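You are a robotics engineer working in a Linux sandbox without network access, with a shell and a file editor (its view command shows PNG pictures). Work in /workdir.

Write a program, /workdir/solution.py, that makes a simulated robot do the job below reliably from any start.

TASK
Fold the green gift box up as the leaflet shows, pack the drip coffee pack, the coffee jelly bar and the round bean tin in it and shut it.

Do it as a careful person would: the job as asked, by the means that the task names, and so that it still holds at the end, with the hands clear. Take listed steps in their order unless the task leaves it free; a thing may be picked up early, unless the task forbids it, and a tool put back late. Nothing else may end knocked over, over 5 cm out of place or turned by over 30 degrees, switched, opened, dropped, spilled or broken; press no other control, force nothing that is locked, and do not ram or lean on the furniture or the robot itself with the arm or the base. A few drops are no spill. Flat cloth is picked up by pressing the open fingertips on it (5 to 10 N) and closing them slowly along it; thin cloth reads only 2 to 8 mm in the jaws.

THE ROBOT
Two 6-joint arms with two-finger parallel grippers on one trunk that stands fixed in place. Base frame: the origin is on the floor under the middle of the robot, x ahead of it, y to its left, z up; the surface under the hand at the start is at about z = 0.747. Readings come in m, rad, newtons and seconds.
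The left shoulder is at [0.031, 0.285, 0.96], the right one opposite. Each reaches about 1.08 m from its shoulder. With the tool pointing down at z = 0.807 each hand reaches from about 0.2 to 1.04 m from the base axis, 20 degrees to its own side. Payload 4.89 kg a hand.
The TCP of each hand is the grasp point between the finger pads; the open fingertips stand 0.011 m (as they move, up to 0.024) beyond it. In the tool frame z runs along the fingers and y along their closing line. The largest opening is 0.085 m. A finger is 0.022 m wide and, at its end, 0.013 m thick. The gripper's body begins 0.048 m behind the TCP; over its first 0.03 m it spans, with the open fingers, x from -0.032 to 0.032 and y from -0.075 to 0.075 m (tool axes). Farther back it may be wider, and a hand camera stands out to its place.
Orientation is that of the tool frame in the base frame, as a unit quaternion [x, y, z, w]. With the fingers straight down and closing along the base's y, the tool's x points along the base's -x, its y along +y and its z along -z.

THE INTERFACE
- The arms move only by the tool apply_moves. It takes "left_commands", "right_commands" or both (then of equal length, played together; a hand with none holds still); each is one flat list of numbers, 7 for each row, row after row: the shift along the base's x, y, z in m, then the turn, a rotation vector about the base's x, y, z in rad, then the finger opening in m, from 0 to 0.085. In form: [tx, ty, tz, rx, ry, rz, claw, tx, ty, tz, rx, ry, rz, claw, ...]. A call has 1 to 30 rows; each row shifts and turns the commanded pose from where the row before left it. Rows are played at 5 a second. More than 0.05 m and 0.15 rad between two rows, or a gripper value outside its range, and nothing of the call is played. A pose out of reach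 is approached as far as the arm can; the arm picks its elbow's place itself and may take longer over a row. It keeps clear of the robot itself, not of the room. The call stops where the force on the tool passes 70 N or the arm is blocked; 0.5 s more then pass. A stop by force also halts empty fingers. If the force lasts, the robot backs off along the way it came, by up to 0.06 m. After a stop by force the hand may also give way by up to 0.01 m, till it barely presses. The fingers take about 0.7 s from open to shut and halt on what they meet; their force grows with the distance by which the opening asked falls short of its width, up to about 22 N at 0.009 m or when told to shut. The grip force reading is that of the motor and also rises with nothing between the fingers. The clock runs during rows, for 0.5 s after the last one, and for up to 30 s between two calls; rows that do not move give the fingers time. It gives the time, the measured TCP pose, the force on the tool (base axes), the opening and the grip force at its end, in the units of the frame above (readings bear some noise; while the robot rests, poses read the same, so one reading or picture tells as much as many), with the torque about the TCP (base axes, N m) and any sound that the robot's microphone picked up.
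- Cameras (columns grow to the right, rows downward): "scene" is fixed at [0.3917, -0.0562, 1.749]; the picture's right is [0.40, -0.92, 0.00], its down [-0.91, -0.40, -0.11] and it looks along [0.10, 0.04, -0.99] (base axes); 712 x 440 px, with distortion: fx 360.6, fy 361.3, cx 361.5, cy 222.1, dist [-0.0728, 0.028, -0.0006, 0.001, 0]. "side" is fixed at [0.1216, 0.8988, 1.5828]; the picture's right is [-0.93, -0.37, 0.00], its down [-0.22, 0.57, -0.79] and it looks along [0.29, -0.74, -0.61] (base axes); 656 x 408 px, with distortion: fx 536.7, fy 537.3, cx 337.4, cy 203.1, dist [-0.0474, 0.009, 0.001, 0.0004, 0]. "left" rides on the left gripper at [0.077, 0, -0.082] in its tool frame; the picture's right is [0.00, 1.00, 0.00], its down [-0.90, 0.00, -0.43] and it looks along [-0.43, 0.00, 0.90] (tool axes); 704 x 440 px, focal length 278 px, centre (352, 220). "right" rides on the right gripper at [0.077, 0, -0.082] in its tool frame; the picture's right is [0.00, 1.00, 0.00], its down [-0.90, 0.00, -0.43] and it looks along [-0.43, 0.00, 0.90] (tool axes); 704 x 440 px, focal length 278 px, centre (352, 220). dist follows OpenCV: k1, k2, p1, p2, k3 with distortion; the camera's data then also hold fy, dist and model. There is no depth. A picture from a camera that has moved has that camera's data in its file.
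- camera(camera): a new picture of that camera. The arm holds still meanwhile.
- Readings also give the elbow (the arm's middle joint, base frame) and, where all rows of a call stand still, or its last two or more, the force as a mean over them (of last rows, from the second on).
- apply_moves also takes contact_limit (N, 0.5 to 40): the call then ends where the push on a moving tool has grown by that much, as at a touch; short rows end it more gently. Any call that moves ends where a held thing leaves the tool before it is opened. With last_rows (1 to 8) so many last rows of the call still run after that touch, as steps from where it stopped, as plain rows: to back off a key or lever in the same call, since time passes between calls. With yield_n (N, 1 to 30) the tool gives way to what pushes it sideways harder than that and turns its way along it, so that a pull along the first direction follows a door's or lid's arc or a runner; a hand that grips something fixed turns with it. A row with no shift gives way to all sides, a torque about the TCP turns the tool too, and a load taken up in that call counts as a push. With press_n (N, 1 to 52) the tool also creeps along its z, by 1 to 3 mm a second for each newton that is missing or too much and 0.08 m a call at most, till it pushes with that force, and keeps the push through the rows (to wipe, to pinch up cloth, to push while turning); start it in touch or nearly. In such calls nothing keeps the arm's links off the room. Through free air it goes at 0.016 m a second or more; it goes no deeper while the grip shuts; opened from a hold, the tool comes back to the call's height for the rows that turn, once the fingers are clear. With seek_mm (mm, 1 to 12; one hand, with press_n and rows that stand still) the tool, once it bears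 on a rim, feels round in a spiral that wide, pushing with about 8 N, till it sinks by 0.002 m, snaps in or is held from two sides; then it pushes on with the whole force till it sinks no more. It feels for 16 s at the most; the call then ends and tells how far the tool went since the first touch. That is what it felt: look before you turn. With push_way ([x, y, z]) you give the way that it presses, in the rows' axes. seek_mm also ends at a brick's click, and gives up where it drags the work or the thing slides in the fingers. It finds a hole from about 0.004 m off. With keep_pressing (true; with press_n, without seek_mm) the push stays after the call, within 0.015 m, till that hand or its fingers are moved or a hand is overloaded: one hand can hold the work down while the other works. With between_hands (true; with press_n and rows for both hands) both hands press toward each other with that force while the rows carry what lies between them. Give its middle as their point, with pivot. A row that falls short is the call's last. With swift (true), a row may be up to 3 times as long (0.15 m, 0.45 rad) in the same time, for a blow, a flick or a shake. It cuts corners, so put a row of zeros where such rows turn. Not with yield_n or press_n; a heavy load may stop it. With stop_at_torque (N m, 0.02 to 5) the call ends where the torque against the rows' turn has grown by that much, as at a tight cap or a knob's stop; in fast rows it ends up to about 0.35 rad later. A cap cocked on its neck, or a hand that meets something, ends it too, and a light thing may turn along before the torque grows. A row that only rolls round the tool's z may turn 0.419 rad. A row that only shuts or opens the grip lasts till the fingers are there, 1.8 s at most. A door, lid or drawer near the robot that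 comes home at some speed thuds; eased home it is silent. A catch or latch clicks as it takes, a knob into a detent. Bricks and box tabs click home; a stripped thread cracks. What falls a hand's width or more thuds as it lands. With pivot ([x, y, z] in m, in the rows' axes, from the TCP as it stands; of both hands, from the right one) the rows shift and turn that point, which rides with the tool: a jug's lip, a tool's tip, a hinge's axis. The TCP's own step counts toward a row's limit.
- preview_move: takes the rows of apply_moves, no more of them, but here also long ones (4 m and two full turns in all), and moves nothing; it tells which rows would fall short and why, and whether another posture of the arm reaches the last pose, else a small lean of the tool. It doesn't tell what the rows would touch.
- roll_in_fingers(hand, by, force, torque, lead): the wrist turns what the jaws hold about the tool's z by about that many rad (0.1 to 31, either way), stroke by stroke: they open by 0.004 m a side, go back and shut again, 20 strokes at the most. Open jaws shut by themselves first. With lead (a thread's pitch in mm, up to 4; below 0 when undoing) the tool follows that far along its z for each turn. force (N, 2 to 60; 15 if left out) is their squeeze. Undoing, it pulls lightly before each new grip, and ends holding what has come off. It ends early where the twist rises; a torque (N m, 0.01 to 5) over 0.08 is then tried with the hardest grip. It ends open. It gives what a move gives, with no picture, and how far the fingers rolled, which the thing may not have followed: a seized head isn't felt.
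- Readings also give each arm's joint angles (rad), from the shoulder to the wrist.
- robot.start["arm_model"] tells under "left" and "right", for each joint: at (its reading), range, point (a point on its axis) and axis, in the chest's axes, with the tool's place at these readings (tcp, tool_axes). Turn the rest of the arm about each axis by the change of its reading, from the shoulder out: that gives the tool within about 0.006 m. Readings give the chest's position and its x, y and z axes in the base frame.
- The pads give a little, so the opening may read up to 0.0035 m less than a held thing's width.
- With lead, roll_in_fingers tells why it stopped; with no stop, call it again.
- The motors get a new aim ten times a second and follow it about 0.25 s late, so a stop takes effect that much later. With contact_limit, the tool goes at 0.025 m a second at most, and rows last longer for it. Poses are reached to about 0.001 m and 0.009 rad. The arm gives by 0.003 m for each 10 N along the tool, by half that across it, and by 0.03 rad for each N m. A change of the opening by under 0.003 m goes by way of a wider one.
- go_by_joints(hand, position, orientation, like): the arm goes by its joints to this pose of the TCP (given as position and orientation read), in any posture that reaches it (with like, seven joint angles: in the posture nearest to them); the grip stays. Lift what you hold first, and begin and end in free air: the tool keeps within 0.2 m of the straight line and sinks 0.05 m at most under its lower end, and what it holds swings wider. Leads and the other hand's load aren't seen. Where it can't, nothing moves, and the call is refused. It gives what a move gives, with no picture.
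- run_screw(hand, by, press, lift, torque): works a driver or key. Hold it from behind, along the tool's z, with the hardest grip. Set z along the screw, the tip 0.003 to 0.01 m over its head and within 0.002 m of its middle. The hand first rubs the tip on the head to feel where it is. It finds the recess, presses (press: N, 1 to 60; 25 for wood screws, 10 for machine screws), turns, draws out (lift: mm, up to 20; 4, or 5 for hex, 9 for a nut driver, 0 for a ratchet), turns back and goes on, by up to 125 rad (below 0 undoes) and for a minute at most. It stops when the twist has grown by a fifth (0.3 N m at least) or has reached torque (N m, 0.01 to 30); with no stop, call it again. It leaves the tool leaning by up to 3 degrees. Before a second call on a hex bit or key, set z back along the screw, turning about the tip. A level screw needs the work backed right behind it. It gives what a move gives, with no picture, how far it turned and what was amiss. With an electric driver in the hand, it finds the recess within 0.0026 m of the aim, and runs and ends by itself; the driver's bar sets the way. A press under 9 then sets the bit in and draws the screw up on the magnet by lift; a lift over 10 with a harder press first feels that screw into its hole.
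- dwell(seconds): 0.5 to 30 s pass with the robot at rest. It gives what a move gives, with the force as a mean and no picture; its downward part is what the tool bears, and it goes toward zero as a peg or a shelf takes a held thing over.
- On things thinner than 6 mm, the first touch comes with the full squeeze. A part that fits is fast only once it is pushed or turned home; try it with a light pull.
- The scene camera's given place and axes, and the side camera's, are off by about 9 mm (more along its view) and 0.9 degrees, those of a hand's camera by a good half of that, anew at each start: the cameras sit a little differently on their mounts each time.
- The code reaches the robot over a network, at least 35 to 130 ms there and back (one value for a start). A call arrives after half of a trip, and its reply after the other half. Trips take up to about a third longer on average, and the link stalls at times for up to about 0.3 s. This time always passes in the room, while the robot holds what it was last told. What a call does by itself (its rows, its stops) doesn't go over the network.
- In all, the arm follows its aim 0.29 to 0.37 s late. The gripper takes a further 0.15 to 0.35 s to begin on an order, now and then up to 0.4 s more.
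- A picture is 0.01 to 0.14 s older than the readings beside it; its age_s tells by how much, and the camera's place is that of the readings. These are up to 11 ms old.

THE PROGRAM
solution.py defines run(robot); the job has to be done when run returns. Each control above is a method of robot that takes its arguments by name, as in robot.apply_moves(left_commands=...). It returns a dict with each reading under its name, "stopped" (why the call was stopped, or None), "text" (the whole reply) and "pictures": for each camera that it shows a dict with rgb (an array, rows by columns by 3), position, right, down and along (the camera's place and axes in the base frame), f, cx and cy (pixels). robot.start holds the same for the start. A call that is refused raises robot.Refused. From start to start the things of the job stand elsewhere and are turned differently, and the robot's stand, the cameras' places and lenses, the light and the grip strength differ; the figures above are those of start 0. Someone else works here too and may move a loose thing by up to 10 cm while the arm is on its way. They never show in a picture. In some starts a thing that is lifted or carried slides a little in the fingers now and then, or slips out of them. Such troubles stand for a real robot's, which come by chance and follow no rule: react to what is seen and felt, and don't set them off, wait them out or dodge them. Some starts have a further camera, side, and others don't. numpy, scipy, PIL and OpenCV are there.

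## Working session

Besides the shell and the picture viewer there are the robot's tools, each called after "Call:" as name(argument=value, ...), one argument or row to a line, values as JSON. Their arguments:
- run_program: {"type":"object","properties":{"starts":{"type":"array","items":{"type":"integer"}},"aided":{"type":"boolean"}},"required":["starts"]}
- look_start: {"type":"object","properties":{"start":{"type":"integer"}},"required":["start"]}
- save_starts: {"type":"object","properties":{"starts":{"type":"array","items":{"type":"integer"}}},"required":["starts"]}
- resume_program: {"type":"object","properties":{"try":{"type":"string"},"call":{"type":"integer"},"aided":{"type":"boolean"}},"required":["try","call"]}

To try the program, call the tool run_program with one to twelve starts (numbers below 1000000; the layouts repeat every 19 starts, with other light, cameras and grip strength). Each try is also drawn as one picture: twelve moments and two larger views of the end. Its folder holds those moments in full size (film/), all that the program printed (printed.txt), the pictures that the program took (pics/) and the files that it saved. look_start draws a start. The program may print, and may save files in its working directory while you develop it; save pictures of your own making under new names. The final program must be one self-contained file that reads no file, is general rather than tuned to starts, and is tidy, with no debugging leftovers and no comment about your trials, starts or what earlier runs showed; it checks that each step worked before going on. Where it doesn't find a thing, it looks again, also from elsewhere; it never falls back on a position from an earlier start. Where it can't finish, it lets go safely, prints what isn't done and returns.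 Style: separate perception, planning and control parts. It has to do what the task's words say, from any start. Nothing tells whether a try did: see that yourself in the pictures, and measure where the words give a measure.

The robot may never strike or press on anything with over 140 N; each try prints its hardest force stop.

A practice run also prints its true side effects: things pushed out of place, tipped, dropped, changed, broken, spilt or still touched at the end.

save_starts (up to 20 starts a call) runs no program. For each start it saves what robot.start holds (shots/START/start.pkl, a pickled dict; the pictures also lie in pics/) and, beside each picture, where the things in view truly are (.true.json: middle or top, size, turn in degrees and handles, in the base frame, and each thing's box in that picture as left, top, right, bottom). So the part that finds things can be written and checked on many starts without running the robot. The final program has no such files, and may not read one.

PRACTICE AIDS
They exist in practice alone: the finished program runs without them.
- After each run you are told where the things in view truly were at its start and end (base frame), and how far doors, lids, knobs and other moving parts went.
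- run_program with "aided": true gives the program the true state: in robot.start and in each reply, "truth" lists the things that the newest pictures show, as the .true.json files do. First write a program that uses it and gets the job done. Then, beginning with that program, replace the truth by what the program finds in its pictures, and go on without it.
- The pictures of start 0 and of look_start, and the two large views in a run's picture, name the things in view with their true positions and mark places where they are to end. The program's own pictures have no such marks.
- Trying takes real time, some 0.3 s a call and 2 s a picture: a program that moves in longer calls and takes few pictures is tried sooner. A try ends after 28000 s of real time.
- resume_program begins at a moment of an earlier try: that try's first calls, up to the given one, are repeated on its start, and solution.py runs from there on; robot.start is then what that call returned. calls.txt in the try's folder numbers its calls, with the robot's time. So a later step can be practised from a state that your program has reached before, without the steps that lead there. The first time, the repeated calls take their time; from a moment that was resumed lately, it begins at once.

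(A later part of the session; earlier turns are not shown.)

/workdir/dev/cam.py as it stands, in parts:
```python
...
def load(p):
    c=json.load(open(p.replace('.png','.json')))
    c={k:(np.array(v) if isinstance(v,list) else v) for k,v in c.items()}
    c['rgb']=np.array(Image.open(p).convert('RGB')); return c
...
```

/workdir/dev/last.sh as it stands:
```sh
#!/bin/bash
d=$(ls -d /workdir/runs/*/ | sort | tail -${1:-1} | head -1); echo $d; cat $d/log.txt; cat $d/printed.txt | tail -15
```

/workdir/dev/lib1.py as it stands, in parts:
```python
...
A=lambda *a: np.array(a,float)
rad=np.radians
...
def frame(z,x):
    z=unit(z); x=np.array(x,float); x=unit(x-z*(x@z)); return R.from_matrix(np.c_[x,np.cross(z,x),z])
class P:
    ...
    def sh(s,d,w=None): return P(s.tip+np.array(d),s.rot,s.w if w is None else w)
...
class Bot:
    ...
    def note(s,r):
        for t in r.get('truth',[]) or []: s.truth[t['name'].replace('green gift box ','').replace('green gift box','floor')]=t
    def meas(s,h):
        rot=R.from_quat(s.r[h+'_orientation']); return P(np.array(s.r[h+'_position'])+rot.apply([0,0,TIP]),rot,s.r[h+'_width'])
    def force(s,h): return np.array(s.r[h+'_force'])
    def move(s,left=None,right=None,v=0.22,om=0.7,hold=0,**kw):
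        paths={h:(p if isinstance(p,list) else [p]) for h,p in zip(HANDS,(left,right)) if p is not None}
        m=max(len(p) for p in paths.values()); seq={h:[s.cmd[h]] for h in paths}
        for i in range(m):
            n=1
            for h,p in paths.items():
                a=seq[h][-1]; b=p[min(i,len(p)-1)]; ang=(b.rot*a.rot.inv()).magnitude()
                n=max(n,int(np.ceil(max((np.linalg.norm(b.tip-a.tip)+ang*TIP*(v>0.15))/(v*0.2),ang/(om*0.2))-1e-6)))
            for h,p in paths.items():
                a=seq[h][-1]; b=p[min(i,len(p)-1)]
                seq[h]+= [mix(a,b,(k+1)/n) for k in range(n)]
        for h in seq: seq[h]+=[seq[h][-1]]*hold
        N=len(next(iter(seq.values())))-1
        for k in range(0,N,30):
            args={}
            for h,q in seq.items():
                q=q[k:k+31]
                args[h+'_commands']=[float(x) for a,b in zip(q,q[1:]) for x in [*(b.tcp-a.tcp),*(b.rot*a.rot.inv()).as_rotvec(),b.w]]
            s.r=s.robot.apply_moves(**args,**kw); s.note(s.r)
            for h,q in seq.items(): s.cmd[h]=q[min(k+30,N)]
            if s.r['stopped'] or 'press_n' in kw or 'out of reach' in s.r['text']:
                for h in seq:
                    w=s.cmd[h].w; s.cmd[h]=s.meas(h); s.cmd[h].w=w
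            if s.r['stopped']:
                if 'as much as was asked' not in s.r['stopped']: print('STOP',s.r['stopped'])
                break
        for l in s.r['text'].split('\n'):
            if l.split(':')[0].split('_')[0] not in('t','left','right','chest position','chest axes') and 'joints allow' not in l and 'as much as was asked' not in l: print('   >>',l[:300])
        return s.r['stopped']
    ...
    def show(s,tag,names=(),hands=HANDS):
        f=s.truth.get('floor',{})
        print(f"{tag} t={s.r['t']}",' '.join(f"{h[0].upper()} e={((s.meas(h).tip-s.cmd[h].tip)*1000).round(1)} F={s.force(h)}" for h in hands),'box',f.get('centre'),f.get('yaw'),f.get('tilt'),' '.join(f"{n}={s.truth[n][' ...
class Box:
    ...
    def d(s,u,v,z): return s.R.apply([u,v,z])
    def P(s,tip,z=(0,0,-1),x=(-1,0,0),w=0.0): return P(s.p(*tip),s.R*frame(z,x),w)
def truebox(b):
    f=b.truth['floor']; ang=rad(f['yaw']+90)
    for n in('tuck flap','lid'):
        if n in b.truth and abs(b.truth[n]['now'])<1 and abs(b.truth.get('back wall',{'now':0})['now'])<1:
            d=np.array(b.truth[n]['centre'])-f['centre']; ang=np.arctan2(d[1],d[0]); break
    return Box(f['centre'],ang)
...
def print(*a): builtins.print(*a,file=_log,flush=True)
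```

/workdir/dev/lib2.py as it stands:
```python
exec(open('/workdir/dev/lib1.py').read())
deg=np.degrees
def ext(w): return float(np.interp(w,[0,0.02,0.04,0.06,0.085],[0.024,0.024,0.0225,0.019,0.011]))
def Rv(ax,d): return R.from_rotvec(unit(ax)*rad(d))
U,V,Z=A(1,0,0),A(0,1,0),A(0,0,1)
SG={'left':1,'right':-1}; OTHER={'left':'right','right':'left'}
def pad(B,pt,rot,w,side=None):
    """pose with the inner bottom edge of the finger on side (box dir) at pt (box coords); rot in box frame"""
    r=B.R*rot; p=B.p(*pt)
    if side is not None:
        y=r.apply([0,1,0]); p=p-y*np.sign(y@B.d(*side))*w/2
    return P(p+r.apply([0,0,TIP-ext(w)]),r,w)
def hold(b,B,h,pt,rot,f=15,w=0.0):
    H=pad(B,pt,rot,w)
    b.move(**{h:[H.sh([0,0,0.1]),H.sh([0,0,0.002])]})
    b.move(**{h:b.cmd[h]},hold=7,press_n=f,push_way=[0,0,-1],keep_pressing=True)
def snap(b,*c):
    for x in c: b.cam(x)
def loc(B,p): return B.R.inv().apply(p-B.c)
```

```bash
cd /workdir && cat > solution.py <<'EOF'
exec(open('/workdir/dev/lib2.py').read())
def lift(b,B,h,edge,d,L,N,angs,f=8,gap=0.004,up=0.03):
    edge=A(*edge); d=A(*d)
    x=d if B.d(*d)[0]<0.5 else -d
    rot=frame((0,0,-1),x)
    p=edge-d*(0.011+gap)
    b.move(**{h:[pad(B,p+Z*up,rot,0),pad(B,p+Z*0.0025,rot,0)]})
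    b.move(**{h:b.cmd[h]},hold=5,press_n=4); z0=loc(B,b.meas(h).tip)
    st=b.cmd[h].sh([0,0,-0.0007])
    b.move(**{h:st},hold=5,press_n=f,push_way=list(B.d(*d))); print('down',z0,'edge',loc(B,b.meas(h).tip),b.force(h))
    st=b.cmd[h]
    arc=[st]*2+[st.sh(B.d(*(d*L*(1-np.cos(t))+Z*L*np.sin(t)))) for t in rad(np.array(angs))]
    b.move(**{h:arc},press_n=f,push_way=list(B.d(*d))); b.show('lift',N,[h]); print(loc(B,b.meas(h).tip))
    b.move(**{h:b.cmd[h].sh(B.d(*(-d*0.04)))}); b.show('free',N,[h])
def run(robot):
    b=Bot(robot); B=truebox(b)
    D=frame((0,0,-1),(-1,0,0))
    hold(b,B,'left',(0.03,-0.035,0.006),Rv(V,15)*Rv(U,-25)*D)
    N=['front wall']
    lift(b,B,'right',(-0.118,-0.035,0),U,0.062,N,[8,18,30],up=0.1)
    lift(b,B,'right',(-0.118,-0.035,0),U,0.062,N,[8,18,30,42,54])
    b.move(right=pad(B,(-0.15,-0.24,0.1),D,0))
    N=['right outer wall','right wall top','right inner wall']
    lift(b,B,'right',(0,-0.22,0),V,0.062,N,[8,18,30,42],up=0.1)
    lift(b,B,'right',(0,-0.22,0),V,0.062,N,[8,18,30,42,54])
    b.move(left=b.cmd['left'].sh([0,0.2,0.1]),right=b.cmd['right'].sh([0,0,0.1]))
    b.move(left=pad(B,(0,0.24,0.1),D,0))
    hold(b,B,'right',(0.0,0.0,0.006),Rv(U,25)*D)
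    N=['left outer wall','left wall top','left inner wall']; snap(b,'scene','left')
    lift(b,B,'left',(0,0.22,0),-V,0.08,N,[5,10,15,20,25,30,35],up=0.1,f=12)
    lift(b,B,'left',(0,0.22,0),-V,0.08,N,[5,10,15,20,25,30,35,40,45],f=12)
EOF
```

```text
(no output)
```

Call:
run_program(
  starts=[15],
  aided=true,
)

```text
start 15: the program ran to its end; ended at 71 s after 39 calls; force stops 1, the hardest at 70 N; side effects: gift is still touched; picture: runs/016_start15/film.png
truly, at the start (base frame, m): green gift box middle [0.583, 0.046, 0.748], turned -78.0 degrees; drip coffee pack middle [0.548, 0.461, 0.758], turned -125.0 degrees; green gift box inside top [0.587, 0.047, 0.749], turned -78.0 degrees; coffee jelly bar middle [0.465, 0.262, 0.757], turned -102.0 degrees; round bean tin middle [0.531, -0.242, 0.758], turned 24.0 degrees; green gift box right front ear middle [0.521, -0.082, 0.748], turned to -0.0 degrees (shut 90.0, open 0.0); green gift box right outer wall middle [0.608, -0.074, 0.748], turned to -0.0 degrees (shut 90.0, open 0.0); green gift box right wall top middle [0.615, -0.108, 0.748], turned to 0.0 degrees (shut 90.0, open 0.0); green gift box right inner wall middle [0.622, -0.141, 0.748], turned to 0.0 degrees (shut 90.0, open 0.0); green gift box front wall middle [0.497, 0.028, 0.748], turned to 0.0 degrees (shut 90.0, open 0.0); green gift box right back ear middle [0.691, -0.047, 0.748], turned to 0.0 degrees (shut 90.0, open 0.0); green gift box back wall middle [0.669, 0.064, 0.748], turned to -0.0 degrees (shut 90.0, open 0.0); green gift box left inner wall middle [0.544, 0.233, 0.748], turned to 0.0 degrees (shut 90.0, open 0.0); green gift box right lid wing middle [0.777, -0.023, 0.748], turned to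 0.0 degrees (shut 90.0, open 0.0); green gift box left front ear middle [0.475, 0.14, 0.748], turned to -0.0 degrees (shut 90.0, open 0.0); green gift box left wall top middle [0.551, 0.2, 0.748], turned to 0.0 degrees (shut 90.0, open 0.0)
truly, at the end (base frame, m): green gift box middle [0.587, 0.05, 0.748], turned -79.0 degrees; drip coffee pack middle [0.548, 0.461, 0.758], turned -125.0 degrees; green gift box inside top [0.591, 0.051, 0.749], turned -79.0 degrees; coffee jelly bar middle [0.465, 0.262, 0.757], turned -102.0 degrees; round bean tin middle [0.531, -0.242, 0.758], turned 24.0 degrees; green gift box left inner wall middle [0.549, 0.238, 0.748], turned to 0.0 degrees (shut 90.0, open 0.0); green gift box front wall middle [0.502, 0.033, 0.757], turned to 15.8 degrees (shut 90.0, open 0.0); green gift box back wall middle [0.673, 0.067, 0.748], turned to 0.0 degrees (shut 90.0, open 0.0); green gift box left wall top middle [0.556, 0.204, 0.748], turned to -0.0 degrees (shut 90.0, open 0.0); green gift box right outer wall middle [0.611, -0.07, 0.748], turned to 0.0 degrees (shut 90.0, open 0.0); green gift box left outer wall middle [0.563, 0.171, 0.748], turned to 0.0 degrees (shut 90.0, open 0.0); green gift box right front ear middle [0.525, -0.077, 0.756], turned to -0.0 degrees (shut 90.0, open 0.0); green gift box right back ear middle [0.693, -0.044, 0.748], turned to 0.0 degrees (shut 90.0, open 0.0); green gift box right wall top middle [0.617, -0.104, 0.748], turned to 4.9 degrees (shut 90.0, open 0.0); green gift box left front ear middle [0.481, 0.145, 0.756], turned to -0.0 degrees (shut 90.0, open 0.0); green gift box left back ear middle [0.649, 0.178, 0.748], turned to 0.0 degrees (shut 90.0, open 0.0)
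truly, parts that move: green gift box right front ear turns from 90 (shut) to 0 (open) degrees: -0 at the start, -0 to -0 on the way, -0 at the end; green gift box right outer wall turns from 90 (shut) to 0 (open) degrees: -0 at the start, -0 to 5.7 on the way, 0 at the end; green gift box right wall top turns from 90 (shut) to 0 (open) degrees: 0 at the start, 0 to 21.7 on the way, 4.9 at the end; green gift box right inner wall turns from 90 (shut) to 0 (open) degrees: 0 at the start, 0 to 17.8 on the way, 3.1 at the end; green gift box front wall turns from 90 (shut) to 0 (open) degrees: 0 at the start, 0 to 43.7 on the way, 15.8 at the end; green gift box right back ear turns from 90 (shut) to 0 (open) degrees: 0 at the start, 0 to 0 on the way, 0 at the end; green gift box back wall turns from 90 (shut) to 0 (open) degrees: -0 at the start, -0 to 1.4 on the way, 0 at the end; green gift box left inner wall turns from 90 (shut) to 0 (open) degrees: 0 at the start, 0 to 0.1 on the way, 0 at the end
```

```bash
cd /workdir && dev/last.sh
```

```text
/workdir/runs/016_start15/
down [-0.1334 -0.0355  0.0001] edge [-0.131  -0.0357  0.    ] [-6.6 -2.4  6. ]
lift t=13.2 R e=[0. 0. 0.] F=[-3.8 -0.7 -0.4] box [0.585, 0.046, 0.748] -78.0 0 front wall=23.8
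[-0.1233 -0.0356  0.0279]
free t=14.0 R e=[ 1.3 -0.3  0.2] F=[ 0.5 -1.6 -0.3] box [0.585, 0.046, 0.748] -78.0 0 front wall=4.5
down [-0.1323 -0.0346 -0.0002] edge [-0.1291 -0.0344 -0.0001] [-5.9 -1.7  6.6]
lift t=21.0 R e=[0. 0. 0.] F=[-2.4  0.1 -0.9] box [0.585, 0.046, 0.749] -78.0 1 front wall=43.7
[-0.1113 -0.035   0.0477]
free t=21.9 R e=[1.3 0.2 0.7] F=[-0.2 -0.5  0.7] box [0.585, 0.046, 0.748] -78.0 0 front wall=15.8
down [ 0.0003 -0.2345 -0.0001] edge [ 0.0005 -0.233  -0.0001] [ 0.6 -7.8  6.8]
lift t=33.0 R e=[0. 0. 0.] F=[ 0.6 -2.2  1.2] box [0.585, 0.047, 0.748] -78.0 0 right outer wall=0.8 right wall top=17.8 right inner wall=16.9
[ 0.0001 -0.2214  0.0386]
free t=33.9 R e=[ 0.3  1.1 -0.4] F=[ 0.2  0.7 -0.4] box [0.585, 0.047, 0.748] -78.0 0 right outer wall=0.0 right wall top=2.4 right inner wall=1.7
down [ 0.001  -0.2342  0.    ] edge [ 0.0013 -0.2324  0.    ] [ 1.8 -6.8  4.3]
lift t=40.8 R e=[0. 0. 0.] F=[ 1.2 -1.7  1.3] box [0.585, 0.047, 0.748] -79.0 0 right outer wall=5.7 right wall top=21.6 right inner wall=17.8
[ 0.0009 -0.2138  0.0481]
free t=41.7 R e=[-0.4 -0.2  0.1] F=[ 0.5 -0.1  0.1] box [0.585, 0.047, 0.748] -79.0 0 right outer wall=0.0 right wall top=4.9 right inner wall=3.1
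STOP stopped in row 15 (left hand): the force on the tool passed its limit at 70 N (the readings are from after the stop); the commanded pose is now the measured one
   >> stops so far: 1, the hardest at 70 N
   >> stopped in row 15 (left hand): the force on the tool passed its limit at 70 N (the readings are from after the stop); the commanded pose is now the measured one
   >> stops so far: 1, the hardest at 70 N
   >> stops so far: 1, the hardest at 70 N
down [-0.0001  0.2356  0.0018] edge [0.0001 0.2284 0.0019] [0.4 3.  4.9]
STOP stopped in row 5 (left hand): the held thing left the tool; the commanded pose is now the measured one
   >> stops so far: 1, the hardest at 70 N
   >> stopped in row 5 (left hand): the held thing left the tool; the commanded pose is now the measured one
lift t=61.0 L e=[0. 0. 0.] F=[-0.2  0.2  1.2] box [0.585, 0.054, 0.748] -79.0 0 left outer wall=0.0 left wall top=-0.1 left inner wall=0.1
[-0.0008  0.2247  0.0044]
   >> stops so far: 1, the hardest at 70 N
free t=61.9 L e=[1.1 0.  0.2] F=[0.1 0.  0. ] box [0.585, 0.054, 0.748] -79.0 0 left outer wall=0.0 left wall top=-0.1 left inner wall=0.1
   >> stops so far: 1, the hardest at 70 N
   >> stops so far: 1, the hardest at 70 N
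   >> stops so far: 1, the hardest at 70 N
down [0.0004 0.234  0.0018] edge [0.0007 0.227  0.0016] [-0.2  3.   5.9]
   >> stops so far: 1, the hardest at 70 N
lift t=69.7 L e=[0. 0. 0.] F=[ 0.3 -0.4  0.5] box [0.587, 0.05, 0.748] -79.0 0 left outer wall=0.0 left wall top=-0.0 left inner wall=0.0
[0.0009 0.177  0.0566]
   >> stops so far: 1, the hardest at 70 N
free t=70.5 L e=[-0.8 -0.2  0.3] F=[-0.4 -0.9  1. ] box [0.587, 0.05, 0.748] -79.0 0 left outer wall=0.0 left wall top=-0.0 left inner wall=0.0
```

```bash
cd /workdir
python3 - <<'EOF'
import pickle,numpy as np,cv2,json
st=pickle.load(open('shots/0/start.pkl','rb'))
print(json.dumps(st['arm_model']['right'])[:1500])
for s in range(19):
    st=pickle.load(open(f'shots/{s}/start.pkl','rb')); c=st['pictures']['scene']
    xs=np.arange(0.1,1.4,0.004); ys=np.arange(0.9,-0.9,-0.004)
    X,Y=np.meshgrid(xs,ys,indexing='ij'); P=np.stack([X,Y,np.full_like(X,0.747)],-1)-np.array(c['position'])
    Q=P@np.array([c['right'],c['down'],c['along']]).T
    K=np.array([[c['f'],0,c['cx']],[0,c['fy'],c['cy']],[0,0,1]])
    uv=cv2.projectPoints(Q.reshape(-1,3),np.zeros(3),np.zeros(3),K,np.array(c['dist'],float))[0].reshape(*X.shape,2).astype('f4')
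    im=cv2.remap(c['rgb'],uv[...,0],uv[...,1],cv2.INTER_LINEAR)
    h=cv2.cvtColor(im,cv2.COLOR_RGB2HSV); m=((h[...,0]>6)&(h[...,0]<20)&(h[...,1]>90)&(h[...,2]>60)).astype('u1')
    m=cv2.morphologyEx(m,cv2.MORPH_OPEN,np.ones((3,3)))
    n,l,stt,_=cv2.connectedComponentsWithStats(m); m=np.isin(l,[i for i in range(1,n) if stt[i,4]>600])
    f=lambda y:(xs[np.argmax(m[:,np.argmin(abs(ys-y))])]).round(3)
    b=[t for t in json.load(open(f'shots/{s}/pics/000_scene.true.json'))['things'] if t['name'] in('green gift box','leaflet')]
    print(s,'xe',[f(y) for y in(0.45,0.3,-0.3,-0.45)],'ymax',ys[np.argmax(m.any(0))].round(3),[(t['centre'][:2],t['yaw']) for t in b])
EOF
```

```text
{"at": [0.122, 0.2152, 0.0, 1.73486, 1.95006, 1.5708, 0.12182], "range": [[-2.96706, 2.96706], [-1.65806, 1.95477], [0.0, 0.0], [0.03491, 2.86234], [-1.15192, 4.76475], [-2.96706, 2.96706], [-3.05433, 3.05433]], "point": [[0.06, -0.42, 0.0], [0.0432, -0.283, 0.0], [0.0432, -0.283, 0.0], [0.1492, -0.402, 0.4152], [0.5107, -0.3577, 0.2701], [0.4952, -0.2317, 0.2701], [0.5945, -0.2195, 0.1701]], "axis": [[0.0, 0.0, 1.0], [-0.1216, 0.9926, 0.0], [0.0, 0.0, 0.0], [-0.1216, 0.9926, 0.0], [0.1216, -0.9926, 0.0], [-0.9926, -0.1216, 0.0], [0.0, 0.0, -1.0]], "slides": [false, false, false, false, false, false, false], "tcp": [0.5945, -0.2195, 0.028], "tool_axes": [[-1.0, 0.0, 0.0], [0.0, 1.0, 0.0], [0.0, 0.0, -1.0]]}
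0 xe [np.float64(0.304), np.float64(0.304), np.float64(0.316), np.float64(0.316)] ymax 0.58 [([0.391, -0.059], -87.0), ([0.759, -0.46], -90.0)]
1 xe [np.float64(0.508), np.float64(0.508), np.float64(0.54), np.float64(0.556)] ymax 0.648 [([0.687, -0.023], -108.0)]
2 xe [np.float64(0.464), np.float64(0.468), np.float64(0.476), np.float64(0.48)] ymax 0.616 [([0.577, 0.059], -86.0)]
3 xe [np.float64(0.504), np.float64(0.504), np.float64(0.508), np.float64(0.804)] ymax 0.572 [([0.642, 0.098], -72.0)]
4 xe [np.float64(0.448), np.float64(0.444), np.float64(0.436), np.float64(0.68)] ymax 0.64 [([0.591, 0.075], -53.0), ([0.909, -0.41], -90.0)]
5 xe [np.float64(0.584), np.float64(0.58), np.float64(0.612), np.float64(0.572)] ymax 0.636 [([0.719, 0.025], 125.0)]
6 xe [np.float64(0.692), np.float64(0.576), np.float64(0.568), np.float64(0.564)] ymax 0.664 [([0.684, 0.066], -46.0)]
7 xe [np.float64(0.548), np.float64(0.548), np.float64(0.548), np.float64(0.552)] ymax 0.584 [([0.696, 0.031], -69.0)]
8 xe [np.float64(0.484), np.float64(0.484), np.float64(0.708), np.float64(0.612)] ymax 0.68 [([0.707, 0.159], -61.0)]
9 xe [np.float64(0.612), np.float64(0.564), np.float64(0.616), np.float64(0.604)] ymax 0.596 [([0.751, -0.028], -83.0)]
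10 xe [np.float64(0.6), np.float64(0.616), np.float64(0.56), np.float64(0.56)] ymax 0.568 [([0.677, -0.052], -98.0)]
11 xe [np.float64(0.396), np.float64(0.4), np.float64(0.416), np.float64(0.42)] ymax 0.688 [([0.502, 0.049], -98.0)]
12 xe [np.float64(0.532), np.float64(0.528), np.float64(0.1), np.float64(0.692)] ymax 0.584 [([0.662, 0.08], -96.0)]
13 xe [np.float64(0.68), np.float64(0.536), np.float64(0.544), np.float64(0.544)] ymax 0.608 [([0.715, 0.079], -129.0)]
14 xe [np.float64(0.56), np.float64(0.56), np.float64(0.744), np.float64(0.68)] ymax 0.62 [([0.748, -0.01], -36.0)]
15 xe [np.float64(0.412), np.float64(0.412), np.float64(0.408), np.float64(0.412)] ymax 0.62 [([0.583, 0.046], -78.0)]
16 xe [np.float64(0.444), np.float64(0.448), np.float64(0.524), np.float64(0.568)] ymax 0.548 [([0.596, 0.024], -112.0)]
17 xe [np.float64(0.476), np.float64(0.476), np.float64(0.648), np.float64(0.652)] ymax 0.58 [([0.613, 0.08], -75.0)]
18 xe [np.float64(0.4), np.float64(0.4), np.float64(0.604), np.float64(0.444)] ymax 0.608 [([0.549, 0.042], -149.0)]
```

```bash
cd /workdir && cat > dev/reach.py <<'EOF'
import numpy as np
def reach(h,tcp,rot):
    """returns (shoulder-wrist distance [max .815], joint5, joint6)"""
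    M=rot.as_matrix(); p=np.array(tcp,float); x,z=M[:,0].copy(),M[:,2].copy()
    if h=='left':
        m=np.array([1,-1,1]); p=p*m; x=x*m; z=z*m
    W=p-0.242*z-np.array([0.06,-0.42,0.96]); r=np.hypot(W[0],W[1])
    q1=np.arctan2(W[1],W[0])-np.arcsin(0.134/r); n=np.array([-np.sin(q1),np.cos(q1),0]); e=np.array([np.cos(q1),np.sin(q1),0])
    a5=np.cross(z,n); a5/=np.linalg.norm(a5)   # outward for tool down
    w1=W-0.1*a5; d=np.hypot(w1@e,w1[2])
    q5=np.arccos(z@n); q6=np.arctan2(np.cross(-a5,x)@z,-a5@x)
    return round(d,3),round(q5,2),round(q6,2)
EOF
cd dev && python3 - <<'EOF'
import os; os.chdir('/tmp')
exec(open('/workdir/dev/lib2.py').read()); exec(open('/workdir/dev/reach.py').read()); import builtins; print=builtins.print
D=frame((0,0,-1),(-1,0,0))
print(reach('right',(0.5945,-0.2195,0.988),D),reach('left',(0.5306,0.1805,1.074),D),reach('left',(0.977,0.356,0.807),D))
for xb,yb,ang in ((0.64,0.05,0),(0.64,0.1,20),(0.64,0.1,40),(0.64,0.15,0)):
  for side in (0,30,45):
    h='left'; s=1; v0=0.04
    B=Box((xb-0.056*np.cos(rad(ang)),yb-0.056*np.sin(rad(ang))),rad(ang))
    down=Rv(U,-s*side)*frame((0,0,-1),(0,-s,0)); out=[]
    for phi,psi in ((90,0),(120,0),(135,0),(135,-20),(135,-45)):
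        f=rad(phi); r=0.112
        c=A(0.056-r*np.cos(f),v0,r*np.sin(f)); rr=Rv(V,phi+psi-90)
        p=pad(B,c+rr.apply([0,0,0.03]),rr*down,0.0); out.append(reach(h,p.tcp,p.rot))
    print(xb,yb,ang,side,[tuple(map(float,o)) for o in out])
EOF
```

```text
(np.float64(0.529), np.float64(1.57), np.float64(0.12)) (np.float64(0.544), np.float64(1.57), np.float64(0.21)) (np.float64(0.814), np.float64(1.57), np.float64(-0.08))
0.64 0.05 0 0 [(0.587, 1.57, 1.89), (0.776, 1.45, 1.78), (0.86, 1.42, 1.73), (0.77, 1.47, 1.79), (0.646, 1.57, 1.85)]
0.64 0.05 0 30 [(0.521, 1.05, 1.69), (0.708, 1.01, 1.65), (0.792, 1.0, 1.63), (0.704, 1.01, 1.66), (0.588, 1.05, 1.68)]
0.64 0.05 0 45 [(0.496, 0.79, 1.59), (0.671, 0.78, 1.58), (0.749, 0.78, 1.58), (0.67, 0.78, 1.58), (0.567, 0.79, 1.59)]
0.64 0.1 20 0 [(0.554, 1.57, 2.17), (0.712, 1.35, 1.97), (0.786, 1.29, 1.87), (0.705, 1.39, 1.98), (0.599, 1.57, 2.1)]
0.64 0.1 20 30 [(0.451, 1.09, 2.02), (0.612, 0.92, 1.89), (0.689, 0.87, 1.81), (0.609, 0.95, 1.9), (0.508, 1.08, 1.96)]
0.64 0.1 20 45 [(0.409, 0.83, 1.97), (0.559, 0.7, 1.87), (0.632, 0.66, 1.8), (0.56, 0.72, 1.87), (0.473, 0.82, 1.92)]
0.64 0.1 40 0 [(0.547, 1.57, 2.53), (0.649, 1.23, 2.23), (0.706, 1.12, 2.07), (0.643, 1.28, 2.25), (0.569, 1.57, 2.43)]
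0.64 0.1 40 30 [(0.413, 1.22, 2.45), (0.515, 0.85, 2.26), (0.574, 0.74, 2.12), (0.514, 0.9, 2.26), (0.446, 1.18, 2.35)]
0.64 0.1 40 45 [(0.359, 1.01, 2.47), (0.45, 0.66, 2.36), (0.502, 0.54, 2.24), (0.453, 0.7, 2.34), (0.4, 0.96, 2.36)]
0.64 0.15 0 0 [(0.545, 1.57, 1.73), (0.744, 1.51, 1.68), (0.83, 1.49, 1.65), (0.737, 1.52, 1.68), (0.607, 1.57, 1.71)]
0.64 0.15 0 30 [(0.5, 1.05, 1.5), (0.694, 1.07, 1.52), (0.778, 1.08, 1.54), (0.69, 1.07, 1.52), (0.568, 1.05, 1.51)]
0.64 0.15 0 45 [(0.486, 0.8, 1.35), (0.666, 0.85, 1.43), (0.744, 0.87, 1.47), (0.665, 0.84, 1.42), (0.556, 0.8, 1.37)]
```

```bash
cd /workdir
sed -i "s/if l.split(':')\[0\].split('_')\[0\] not in('t','left','right','chest position','chest axes')/if l.split(':')[0].split('_')[0] not in('t','left','right','chest position','chest axes','stops so far')/" dev/lib1.py
cat >> dev/lib2.py <<'EOF'
D=frame((0,0,-1),(-1,0,0))
def go(b,h,p,**k): return b.move(**{h:p},**k)
def sync(b,h):
    w=b.cmd[h].w; b.cmd[h]=b.meas(h); b.cmd[h].w=w
def hold(b,B,h,pt,rot,f=15,w=0.0,up=0.1):
    H=pad(B,pt,rot,w)
    go(b,h,[H.sh([0,0,up]),H.sh([0,0,0.012])]); go(b,h,H.sh([0,0,0.002]),v=0.05)
    go(b,h,b.cmd[h],hold=5,press_n=f,push_way=[0,0,-1],keep_pressing=True)
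def release(b,h,up=0.025):
    go(b,h,b.cmd[h].sh([0,0,up]),hold=1); sync(b,h)
def arcpt(hinge,d,r,t): return A(*hinge)-A(*d)*r*np.cos(rad(t))+Z*r*np.sin(rad(t))
def touch_edge(b,B,h,edge,d,rot,gap=0.004,up=0.08):
    d=A(*d); p=A(*edge)-d*(0.011+gap)
    go(b,h,[pad(B,p+Z*up,rot,0),pad(B,p+Z*0.012,rot,0)]); go(b,h,pad(B,p+Z*0.003,rot,0),v=0.05)
    go(b,h,b.cmd[h],hold=5,press_n=4); z0=loc(B,b.meas(h).tip)
    go(b,h,b.cmd[h].sh([0,0,-0.0007]),hold=5,press_n=7,push_way=list(B.d(*d))); print('down',z0,'edge',loc(B,b.meas(h).tip),b.force(h))
    return b.cmd[h]
def edge_arc(B,st,d,L,pts):
    d=A(*d); return [st.sh(B.d(*(d*(L-r*np.cos(rad(t)))+Z*r*np.sin(rad(t))))) for t,r in pts]
def two_stage(B,st,d,L):
    s1=edge_arc(B,st,d,L,[(0,L-0.0012),(8,L-0.0015),(18,L-0.002),(30,L-0.002),(42,L-0.002)])
    rel=edge_arc(B,st,d,L,[(42,L+0.008),(20,L+0.008),(2,L+0.004)])
    s2=edge_arc(B,st,d,L,[(2,L-0.0015),(12,L-0.002),(24,L-0.003),(36,L-0.003),(48,L-0.004),(58,L-0.006)])
    return s1,rel,s2
EOF
cat > solution.py <<'EOF'
exec(open('/workdir/dev/lib2.py').read())
N=['front wall','back wall','lid']
def run(robot):
    b=Bot(robot); B=truebox(b)
    h='left'; o='right'; s=1; v0=0.035
    go(b,h,pad(B,(-0.135,v0+0.1,0.2),frame((0,0,-1),U*-1),0))
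    hold(b,B,o,(0.035,v0-0.01,0.006),Rv(V,15)*Rv(U,30)*D)
    st=touch_edge(b,B,h,(-0.118,v0,0),U,D); L=0.062
    s1,rel,s2=two_stage(B,st,U,L)
    go(b,h,s1,v=0.08); b.show('s1',N)
    go(b,h,rel,v=0.12); b.show('rel',N)
    go(b,h,s2,v=0.08); b.show('s2',N)
    go(b,h,edge_arc(B,st,U,L,[(70,0.048),(85,0.045),(100,0.045)]),v=0.08); b.show('up',N)
    go(b,h,b.cmd[h].sh(B.d(-0.03,0,0.06))); b.show('free',N); snap(b,'scene')
    base=Rv(U,-s*30)*frame((0,0,-1),(0,-s,0))
    def flip(phi,psi,w=0.0,r0=0.03):
        f=rad(phi); r=0.112+0.002*min(1,phi/30)
        c=A(0.056-r*np.cos(f),v0,r*np.sin(f)+0.00075); rr=Rv(V,phi+psi-90)
        return pad(B,c+rr.apply([0,0,r0-0.00075]),rr*base,w)
    go(b,h,[flip(0,70,0.06,0.09),flip(0,70,0.06,0.03)])
    go(b,h,flip(0,70),hold=3); b.show('pinch',N); print(b.r['left_width'])
    go(b,h,flip(0,90)); b.show('pinch',N)
    release(b,o)
    go(b,o,b.cmd[o].sh(B.d(0,-0.15,0.1)))
    hold(b,B,o,(0.2,-0.05,0.008),Rv(V,10)*Rv(U,45)*D)
    for ph in ((10,20,30,45),(60,75,90),(105,120),(133,)):
        go(b,h,[flip(p,max(90-p,0)) for p in ph],v=0.1); snap(b,'scene'); b.show(f'flip {ph[-1]}',N)
    go(b,h,[flip(p,0) for p in (120,105,90)]+[flip(75,15)],v=0.1); b.show('back',N)
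    release(b,o); go(b,o,b.cmd[o].sh(B.d(0,-0.2,0.1)))
    go(b,h,[flip(p,90-p) for p in (60,45,30,15,0)],v=0.1); snap(b,'scene'); b.show('back',N)
    go(b,h,[flip(0,p) for p in (105,120,134)],v=0.1); snap(b,'scene'); b.show('over',N)
    go(b,h,[flip(0,p) for p in (120,105,90,75)],v=0.1)
    go(b,h,flip(0,75,0.05),hold=2)
    go(b,h,flip(0,75,0.05,0.12)); snap(b,'scene'); b.show('free',N)
EOF
```

```text
(no output)
```

Call:
run_program(
  starts=[15],
  aided=true,
)

```text
start 15: the program ran to its end; ended at 57 s after 41 calls; force stops 0; side effects: none; picture: runs/017_start15/film.png
truly, at the start (base frame, m): green gift box middle [0.583, 0.046, 0.748], turned -78.0 degrees; drip coffee pack middle [0.548, 0.461, 0.758], turned -125.0 degrees; green gift box inside top [0.587, 0.047, 0.749], turned -78.0 degrees; coffee jelly bar middle [0.465, 0.262, 0.757], turned -102.0 degrees; round bean tin middle [0.531, -0.242, 0.758], turned 24.0 degrees; green gift box right front ear middle [0.521, -0.082, 0.748], turned to -0.0 degrees (shut 90.0, open 0.0); green gift box right outer wall middle [0.608, -0.074, 0.748], turned to -0.0 degrees (shut 90.0, open 0.0); green gift box right wall top middle [0.615, -0.108, 0.748], turned to 0.0 degrees (shut 90.0, open 0.0); green gift box right inner wall middle [0.622, -0.141, 0.748], turned to 0.0 degrees (shut 90.0, open 0.0); green gift box front wall middle [0.497, 0.028, 0.748], turned to 0.0 degrees (shut 90.0, open 0.0); green gift box right back ear middle [0.691, -0.047, 0.748], turned to 0.0 degrees (shut 90.0, open 0.0); green gift box back wall middle [0.669, 0.064, 0.748], turned to -0.0 degrees (shut 90.0, open 0.0); green gift box left inner wall middle [0.544, 0.233, 0.748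], turned to 0.0 degrees (shut 90.0, open 0.0); green gift box right lid wing middle [0.777, -0.023, 0.748], turned to 0.0 degrees (shut 90.0, open 0.0); green gift box left front ear middle [0.475, 0.14, 0.748], turned to -0.0 degrees (shut 90.0, open 0.0); green gift box left wall top middle [0.551, 0.2, 0.748], turned to 0.0 degrees (shut 90.0, open 0.0)
truly, at the end (base frame, m): green gift box middle [0.585, 0.048, 0.749], turned -78.0 degrees; drip coffee pack middle [0.548, 0.461, 0.758], turned -125.0 degrees; green gift box inside top [0.589, 0.049, 0.75], turned -78.0 degrees; coffee jelly bar middle [0.465, 0.262, 0.757], turned -102.0 degrees; round bean tin middle [0.531, -0.242, 0.758], turned 24.0 degrees; green gift box front wall middle [0.519, 0.034, 0.779], turned to 68.4 degrees (shut 90.0, open 0.0); green gift box left front ear middle [0.496, 0.145, 0.778], turned to 0.0 degrees (shut 90.0, open 0.0); green gift box left outer wall middle [0.559, 0.168, 0.749], turned to 0.1 degrees (shut 90.0, open 0.0); green gift box right lid wing middle [0.738, -0.028, 0.839], turned to 0.2 degrees (shut 90.0, open 0.0); green gift box right front ear middle [0.537, -0.077, 0.775], turned to -14.7 degrees (shut 90.0, open 0.0); green gift box left wall top middle [0.552, 0.202, 0.749], turned to -0.0 degrees (shut 90.0, open 0.0); green gift box back wall middle [0.66, 0.064, 0.772], turned to 50.1 degrees (shut 90.0, open 0.0); green gift box left back ear middle [0.635, 0.175, 0.771], turned to 0.1 degrees (shut 90.0, open 0.0); green gift box left inner wall middle [0.545, 0.235, 0.749], turned to -0.0 degrees (shut 90.0, open 0.0); green gift box right outer wall middle [0.611, -0.072, 0.749], turned to 0.4 degrees (shut 90.0, open 0.0); green gift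 box right back ear middle [0.683, -0.047, 0.771], turned to 0.2 degrees (shut 90.0, open 0.0)
truly, parts that move: green gift box right front ear turns from 90 (shut) to 0 (open) degrees: -0 at the start, -36.8 to -0 on the way, -14.7 at the end; green gift box right outer wall turns from 90 (shut) to 0 (open) degrees: -0 at the start, -14.3 to 0.5 on the way, 0.4 at the end; green gift box right wall top turns from 90 (shut) to 0 (open) degrees: 0 at the start, 0 to 0 on the way, -0 at the end; green gift box right inner wall turns from 90 (shut) to 0 (open) degrees: 0 at the start, 0 to 0 on the way, -0 at the end; green gift box front wall turns from 90 (shut) to 0 (open) degrees: 0 at the start, 0 to 134.9 on the way, 68.4 at the end; green gift box right back ear turns from 90 (shut) to 0 (open) degrees: 0 at the start, 0 to 0.2 on the way, 0.2 at the end; green gift box back wall turns from 90 (shut) to 0 (open) degrees: -0 at the start, -0 to 132.6 on the way, 50.1 at the end; green gift box left inner wall turns from 90 (shut) to 0 (open) degrees: 0 at the start, 0 to 0 on the way, -0 at the end
```

```bash
cd /workdir && dev/last.sh
```

```text
/workdir/runs/017_start15/
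down [-0.133   0.0355 -0.0001] edge [-0.1305  0.0356  0.    ] [-6.7 -2.6  5.2]
s1 t=15.4 L e=[ 2.4  0.9 -2. ] F=[-0.4 -0.1 -0.2] R e=[ 2.5 -0.1 -0.3] F=[ 1.3  0.5 14.9] box [0.587, 0.047, 0.748] -79.0 0 front wall=2.7 back wall=0.2 lid=-0.3
rel t=16.9 L e=[ 2.6  1.2 -2.4] F=[0.3 0.9 0.7] R e=[ 2.5 -0.1 -0.3] F=[ 0.3 -0.6 16.6] box [0.587, 0.047, 0.748] -79.0 0 front wall=2.7 back wall=0.2 lid=-0.3
s2 t=18.8 L e=[ 1.3  0.7 -1.6] F=[-3.3  1.2  1. ] R e=[ 2.5 -0.  -0.2] F=[ 1.9 -1.7 16. ] box [0.587, 0.047, 0.748] -79.0 0 front wall=57.7 back wall=0.1 lid=-0.1
up t=20.1 L e=[ 1.6  0.5 -3.1] F=[-2.5 -1.5  0.6] R e=[ 2.6 -0.  -0.2] F=[ 1.7 -0.1 15.4] box [0.587, 0.047, 0.748] -79.0 0 front wall=95.3 back wall=0.1 lid=-0.1
free t=21.1 L e=[ 2.4  0.9 -2.2] F=[-0.1  0.3  0.2] R e=[ 2.6 -0.1 -0.3] F=[ 1.7 -0.9 14.3] box [0.587, 0.047, 0.748] -79.0 0 front wall=45.7 back wall=0.0 lid=-0.0
pinch t=26.2 L e=[ 3.8  0.7 -1.9] F=[3.2 1.8 2.7] R e=[ 2.4 -0.2 -0.3] F=[ 1.3 -1.7 15.5] box [0.586, 0.047, 0.748] -79.0 0 front wall=69.3 back wall=0.1 lid=-0.1
0.0019
pinch t=27.5 L e=[ 3.   0.3 -1.7] F=[ 3.1 -1.7  3.9] R e=[ 2.2 -0.2 -0.2] F=[ 1.1 -1.1 15.6] box [0.586, 0.047, 0.748] -79.0 0 front wall=89.2 back wall=0.0 lid=-0.0
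flip 45 t=36.8 L e=[-0.2  1.2 -1.4] F=[-4.   1.1  1.8] R e=[1.1 0.2 0.1] F=[-1.7 -0.4 14.1] box [0.599, 0.052, 0.792] -78.0 41 front wall=49.3 back wall=35.4 lid=5.9
flip 90 t=38.7 L e=[ 0.8  0.6 -2. ] F=[-1.6 -2.   0.9] R e=[1.2 0.2 0. ] F=[-2.5  0.5 14.9] box [0.639, 0.06, 0.806] -79.0 89 front wall=1.5 back wall=87.5 lid=1.4
flip 120 t=40.2 L e=[ 1.8  0.3 -0.9] F=[-0.2 -3.   1.6] R e=[1.2 0.2 0. ] F=[-3.2 -1.  14.6] box [0.668, 0.066, 0.798] -79.0 120 front wall=-0.0 back wall=118.4 lid=1.9
flip 133 t=41.5 L e=[ 0.5  0.  -2.2] F=[-3.2 -2.9  1.3] R e=[1.2 0.3 0.1] F=[-0.2  0.2 13.9] box [0.677, 0.068, 0.789] -79.0 133 front wall=0.9 back wall=132.6 lid=0.1
back t=44.0 L e=[ 1.4  1.1 -3. ] F=[0.1 0.1 0.2] R e=[1.2 0.2 0. ] F=[-1.1 -1.1 13.5] box [0.625, 0.057, 0.803] -78.0 74 front wall=16.3 back wall=73.1 lid=0.7
back t=50.5 L e=[ 2.3  1.1 -1.2] F=[-1.7  1.   4.7] R e=[0.7 1.  1.3] F=[ 0.2  0.4 -0.6] box [0.585, 0.049, 0.748] -78.0 0 front wall=90.1 back wall=50.5 lid=-0.1
over t=52.5 L e=[ 1.3  1.5 -1. ] F=[-3.2  0.3  8.4] R e=[0.6 1.  1.3] F=[0.2 0.8 0.4] box [0.584, 0.049, 0.748] -78.0 0 front wall=134.9 back wall=50.5 lid=-0.1
free t=57.4 L e=[ 0.5 -0.6 -2.5] F=[-0.5  0.4  0.1] R e=[0.7 1.2 1. ] F=[ 0.8 -0.3 -0.2] box [0.585, 0.048, 0.749] -78.0 1 front wall=68.4 back wall=50.1 lid=-0.1
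```

```bash
cd /workdir
cat >> dev/lib2.py <<'EOF'
def jump(b,h,p):
    b.r=b.robot.go_by_joints(hand=h,position=list(map(float,p.tcp)),orientation=list(map(float,p.rot.as_quat())),like=list(b.r[h+'_joint angles'])); b.note(b.r)
    b.cmd[h]=P(p.tip,p.rot,b.cmd[h].w)
def dwell(b,t):
    b.r=b.robot.dwell(seconds=t); b.note(b.r)
EOF
cat > solution.py <<'EOF'
exec(open('/workdir/dev/lib2.py').read())
N=['front wall','back wall','lid']
def run(robot):
    b=Bot(robot); snap(b,'scene'); B=truebox(b)
    h='left'; o='right'; s=1; v0=0.035
    b.show('start',N); jump(b,h,b.cmd[h]); b.show('sync',N); print(b.r['text'][:300])
    base=Rv(U,-s*30)*frame((0,0,-1),(0,-s,0))
    def flip(psi,w=0.0,r0=0.03):
        rr=Rv(V,psi-90)
        return pad(B,A(-0.056,v0,0.00075)+rr.apply([0,0,r0-0.00075]),rr*base,w)
    go(b,h,[flip(68,0.05,0.09),flip(68,0.05,0.03)])
    go(b,h,flip(68),hold=3); dwell(b,3); b.show('pinch',N); print(b.r['left_moment'])
    for a in (90,110,135):
        go(b,h,[flip(a-15),flip(a)],v=0.1); dwell(b,3); b.show(f'at {a}',N,[h]); print(b.r['left_moment'])
    dwell(b,25); b.show('dwelt',N,[h]); print(b.r['left_moment'])
    for a in (110,90,75):
        go(b,h,[flip(a+10),flip(a)],v=0.1); dwell(b,3); b.show(f'at {a}',N,[h]); print(b.r['left_moment'])
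    go(b,h,flip(75,0.05),hold=2); snap(b,'scene'); b.show('free',N,[h])
    go(b,h,flip(72),hold=3)
    for a in (55,40,30):
        go(b,h,flip(a).sh([0,0,0.02]),v=0.1); dwell(b,3); snap(b,'scene'); b.show(f'tilt {a}',N,[h]); print(b.r['left_moment'])
    go(b,h,[flip(72).sh([0,0,0.02]),flip(72)],v=0.1); go(b,h,flip(72,0.05),hold=2); snap(b,'scene'); b.show('free',N,[h])
EOF
tail -2 runs/017_start15/calls.txt
```

```text
40 57.4 s apply_moves
41 57.4 s camera
```

Call:
resume_program(
  try="runs/017_start15",
  call=41,
  aided=true,
)

```text
start 15: the program ran to its end; ended at 142 s after 33 calls; force stops 0; side effects: none; picture: runs/018_start15/film.png
truly, at the start (base frame, m): green gift box middle [0.583, 0.046, 0.748], turned -78.0 degrees; drip coffee pack middle [0.548, 0.461, 0.758], turned -125.0 degrees; green gift box inside top [0.587, 0.047, 0.749], turned -78.0 degrees; coffee jelly bar middle [0.465, 0.262, 0.757], turned -102.0 degrees; round bean tin middle [0.531, -0.242, 0.758], turned 24.0 degrees; green gift box right front ear middle [0.521, -0.082, 0.748], turned to -0.0 degrees (shut 90.0, open 0.0); green gift box right outer wall middle [0.608, -0.074, 0.748], turned to -0.0 degrees (shut 90.0, open 0.0); green gift box right wall top middle [0.615, -0.108, 0.748], turned to 0.0 degrees (shut 90.0, open 0.0); green gift box right inner wall middle [0.622, -0.141, 0.748], turned to 0.0 degrees (shut 90.0, open 0.0); green gift box front wall middle [0.497, 0.028, 0.748], turned to 0.0 degrees (shut 90.0, open 0.0); green gift box right back ear middle [0.691, -0.047, 0.748], turned to 0.0 degrees (shut 90.0, open 0.0); green gift box back wall middle [0.669, 0.064, 0.748], turned to -0.0 degrees (shut 90.0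, open 0.0); green gift box left inner wall middle [0.544, 0.233, 0.748], turned to 0.0 degrees (shut 90.0, open 0.0); green gift box right lid wing middle [0.777, -0.023, 0.748], turned to 0.0 degrees (shut 90.0, open 0.0); green gift box left front ear middle [0.475, 0.14, 0.748], turned to -0.0 degrees (shut 90.0, open 0.0); green gift box left wall top middle [0.551, 0.2, 0.748], turned to 0.0 degrees (shut 90.0, open 0.0)
truly, at the end (base frame, m): green gift box middle [0.584, 0.047, 0.749], turned -78.0 degrees; drip coffee pack middle [0.548, 0.461, 0.758], turned -125.0 degrees; green gift box inside top [0.588, 0.048, 0.75], turned -78.0 degrees; coffee jelly bar middle [0.465, 0.262, 0.757], turned -102.0 degrees; round bean tin middle [0.531, -0.242, 0.758], turned 24.0 degrees; green gift box front wall middle [0.516, 0.032, 0.778], turned to 62.8 degrees (shut 90.0, open 0.0); green gift box left front ear middle [0.492, 0.143, 0.777], turned to 0.0 degrees (shut 90.0, open 0.0); green gift box left outer wall middle [0.558, 0.167, 0.749], turned to 0.4 degrees (shut 90.0, open 0.0); green gift box left wall top middle [0.551, 0.201, 0.749], turned to -0.0 degrees (shut 90.0, open 0.0); green gift box back wall middle [0.66, 0.064, 0.772], turned to 47.9 degrees (shut 90.0, open 0.0); green gift box right front ear middle [0.535, -0.079, 0.775], turned to -12.8 degrees (shut 90.0, open 0.0); green gift box left back ear middle [0.635, 0.174, 0.77], turned to 0.1 degrees (shut 90.0, open 0.0); green gift box left inner wall middle [0.544, 0.234, 0.749], turned to -0.0 degrees (shut 90.0, open 0.0); green gift box right lid wing middle [0.742, -0.028, 0.836], turned to 0.2 degrees (shut 90.0, open 0.0); green gift box right outer wall middle [0.61, -0.073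, 0.749], turned to -0.1 degrees (shut 90.0, open 0.0); green gift box lid middle [0.718, 0.076, 0.835], turned to -0.2 degrees (shut 90.0, open 0.0)
truly, parts that move: green gift box right front ear turns from 90 (shut) to 0 (open) degrees: -0 at the start, -36.6 to -0 on the way, -12.8 at the end; green gift box right outer wall turns from 90 (shut) to 0 (open) degrees: -0 at the start, -15.5 to 0.1 on the way, -0.1 at the end; green gift box right wall top turns from 90 (shut) to 0 (open) degrees: 0 at the start, -0.1 to 0.1 on the way, 0.1 at the end; green gift box right inner wall turns from 90 (shut) to 0 (open) degrees: 0 at the start, 0 to 0 on the way, -0 at the end; green gift box front wall turns from 90 (shut) to 0 (open) degrees: 0 at the start, -0.1 to 134.8 on the way, 62.8 at the end; green gift box right back ear turns from 90 (shut) to 0 (open) degrees: 0 at the start, 0 to 0.2 on the way, 0.2 at the end; green gift box back wall turns from 90 (shut) to 0 (open) degrees: -0 at the start, -0 to 132.4 on the way, 47.9 at the end; green gift box left inner wall turns from 90 (shut) to 0 (open) degrees: 0 at the start, 0 to 0 on the way, -0 at the end
```

```bash
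cd /workdir && dev/last.sh
```

```text
/workdir/runs/018_start15/
start t=58.7 L e=[0. 0. 0.] F=[-0.2 -0.3  0.2] R e=[0. 0. 0.] F=[ 0.   0.3 -1.2] box [0.584, 0.047, 0.749] -78.0 1 front wall=68.3 back wall=49.5
sync t=59.7 L e=[ 0.2 -0.  -0.1] F=[-0.1  0.1 -0.5] R e=[0.1 0.  0. ] F=[-0.2 -0.6  0. ] box [0.584, 0.047, 0.749] -78.0 1 front wall=68.3 back wall=49.5
t: 59.7
left_position: [0.4844, 0.0712, 0.8776]
left_orientation: [0.724, -0.629, 0.278, 0.063]
left_force: [-0.1, 0.1, -0.5]
left_moment: [0.01, -0.02, -0.03]
left_width: 0.05
left_grasp_force: 0.0
left_joint angles: [0.288, 0.262, 0.0, 2.339, 3.077, 1.234, 2.08]
left_elbow: [0.1648, 0.3824, 1.3709
pinch t=66.0 L e=[ 0.7  0.1 -0.1] F=[ 0.4  0.  -0.8] R e=[ 0.1 -0.2  0. ] F=[-0.3 -1.   0.7] box [0.584, 0.047, 0.749] -78.0 1 front wall=67.4 back wall=49.4 lid=-0.0
[-0.01, -0.04, 0.02]
at 90 t=70.8 L e=[-0.1 -0.3 -0.2] F=[-0.2 -0.8  0.3] box [0.584, 0.047, 0.749] -78.0 0 front wall=89.4 back wall=49.2 lid=-0.1
[-0.01, -0.02, -0.03]
at 110 t=75.7 L e=[-0.1 -0.3 -0.3] F=[ 0.3 -0.3 -0.1] box [0.585, 0.047, 0.748] -78.0 0 front wall=109.5 back wall=49.5 lid=-0.1
[0.05, -0.06, 0.0]
at 135 t=80.7 L e=[0.5 0.3 0.5] F=[-0.3  0.   0.3] box [0.585, 0.048, 0.749] -78.0 1 front wall=134.1 back wall=50.1 lid=-0.2
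[0.03, -0.07, 0.02]
dwelt t=106.2 L e=[0.5 0.3 0.5] F=[0.  0.2 0.6] box [0.585, 0.048, 0.749] -78.0 1 front wall=134.1 back wall=50.1 lid=-0.2
[0.03, -0.01, 0.0]
at 110 t=111.2 L e=[ 0.7 -0.  -0.3] F=[0.  0.5 0.1] box [0.585, 0.047, 0.748] -78.0 0 front wall=109.6 back wall=50.7 lid=-0.2
[0.06, -0.01, -0.03]
at 90 t=116.3 L e=[0.5 0.4 0.4] F=[-0.2  0.  -0.1] box [0.584, 0.047, 0.749] -78.0 1 front wall=89.4 back wall=50.9 lid=-0.2
[-0.03, -0.02, 0.0]
at 75 t=121.1 L e=[ 0.1 -0.2  0.2] F=[ 0.1 -0.5 -0.4] box [0.584, 0.047, 0.748] -78.0 0 front wall=74.6 back wall=50.7 lid=-0.2
[-0.01, -0.03, -0.02]
free t=122.4 L e=[-0.3 -0.2 -0.5] F=[-0.2  0.3  0.1] box [0.584, 0.047, 0.748] -78.0 0 front wall=75.0 back wall=50.7 lid=-0.2
tilt 55 t=129.0 L e=[-0.2  0.1  0.1] F=[-0.1  0.   0.1] box [0.582, 0.046, 0.758] -78.0 10 front wall=44.8 back wall=50.2 lid=-0.2
[-0.03, 0.05, -0.05]
tilt 40 t=133.6 L e=[ 0.3  0.1 -0.3] F=[ 0.1  0.1 -1.2] box [0.583, 0.047, 0.759] -78.0 9 front wall=31.3 back wall=50.1 lid=-0.2
[0.04, 0.11, 0.04]
tilt 30 t=138.3 L e=[-0.2 -0.2 -0.2] F=[-0.1 -0.1 -0.3] box [0.583, 0.046, 0.761] -78.0 7 front wall=23.2 back wall=50.1 lid=-0.2
[0.0, 0.05, -0.02]
free t=141.8 L e=[ 0.3  0.3 -0.1] F=[-0.8 -0.3  0.4] box [0.584, 0.047, 0.749] -78.0 1 front wall=62.8 back wall=47.9 lid=-0.2
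```

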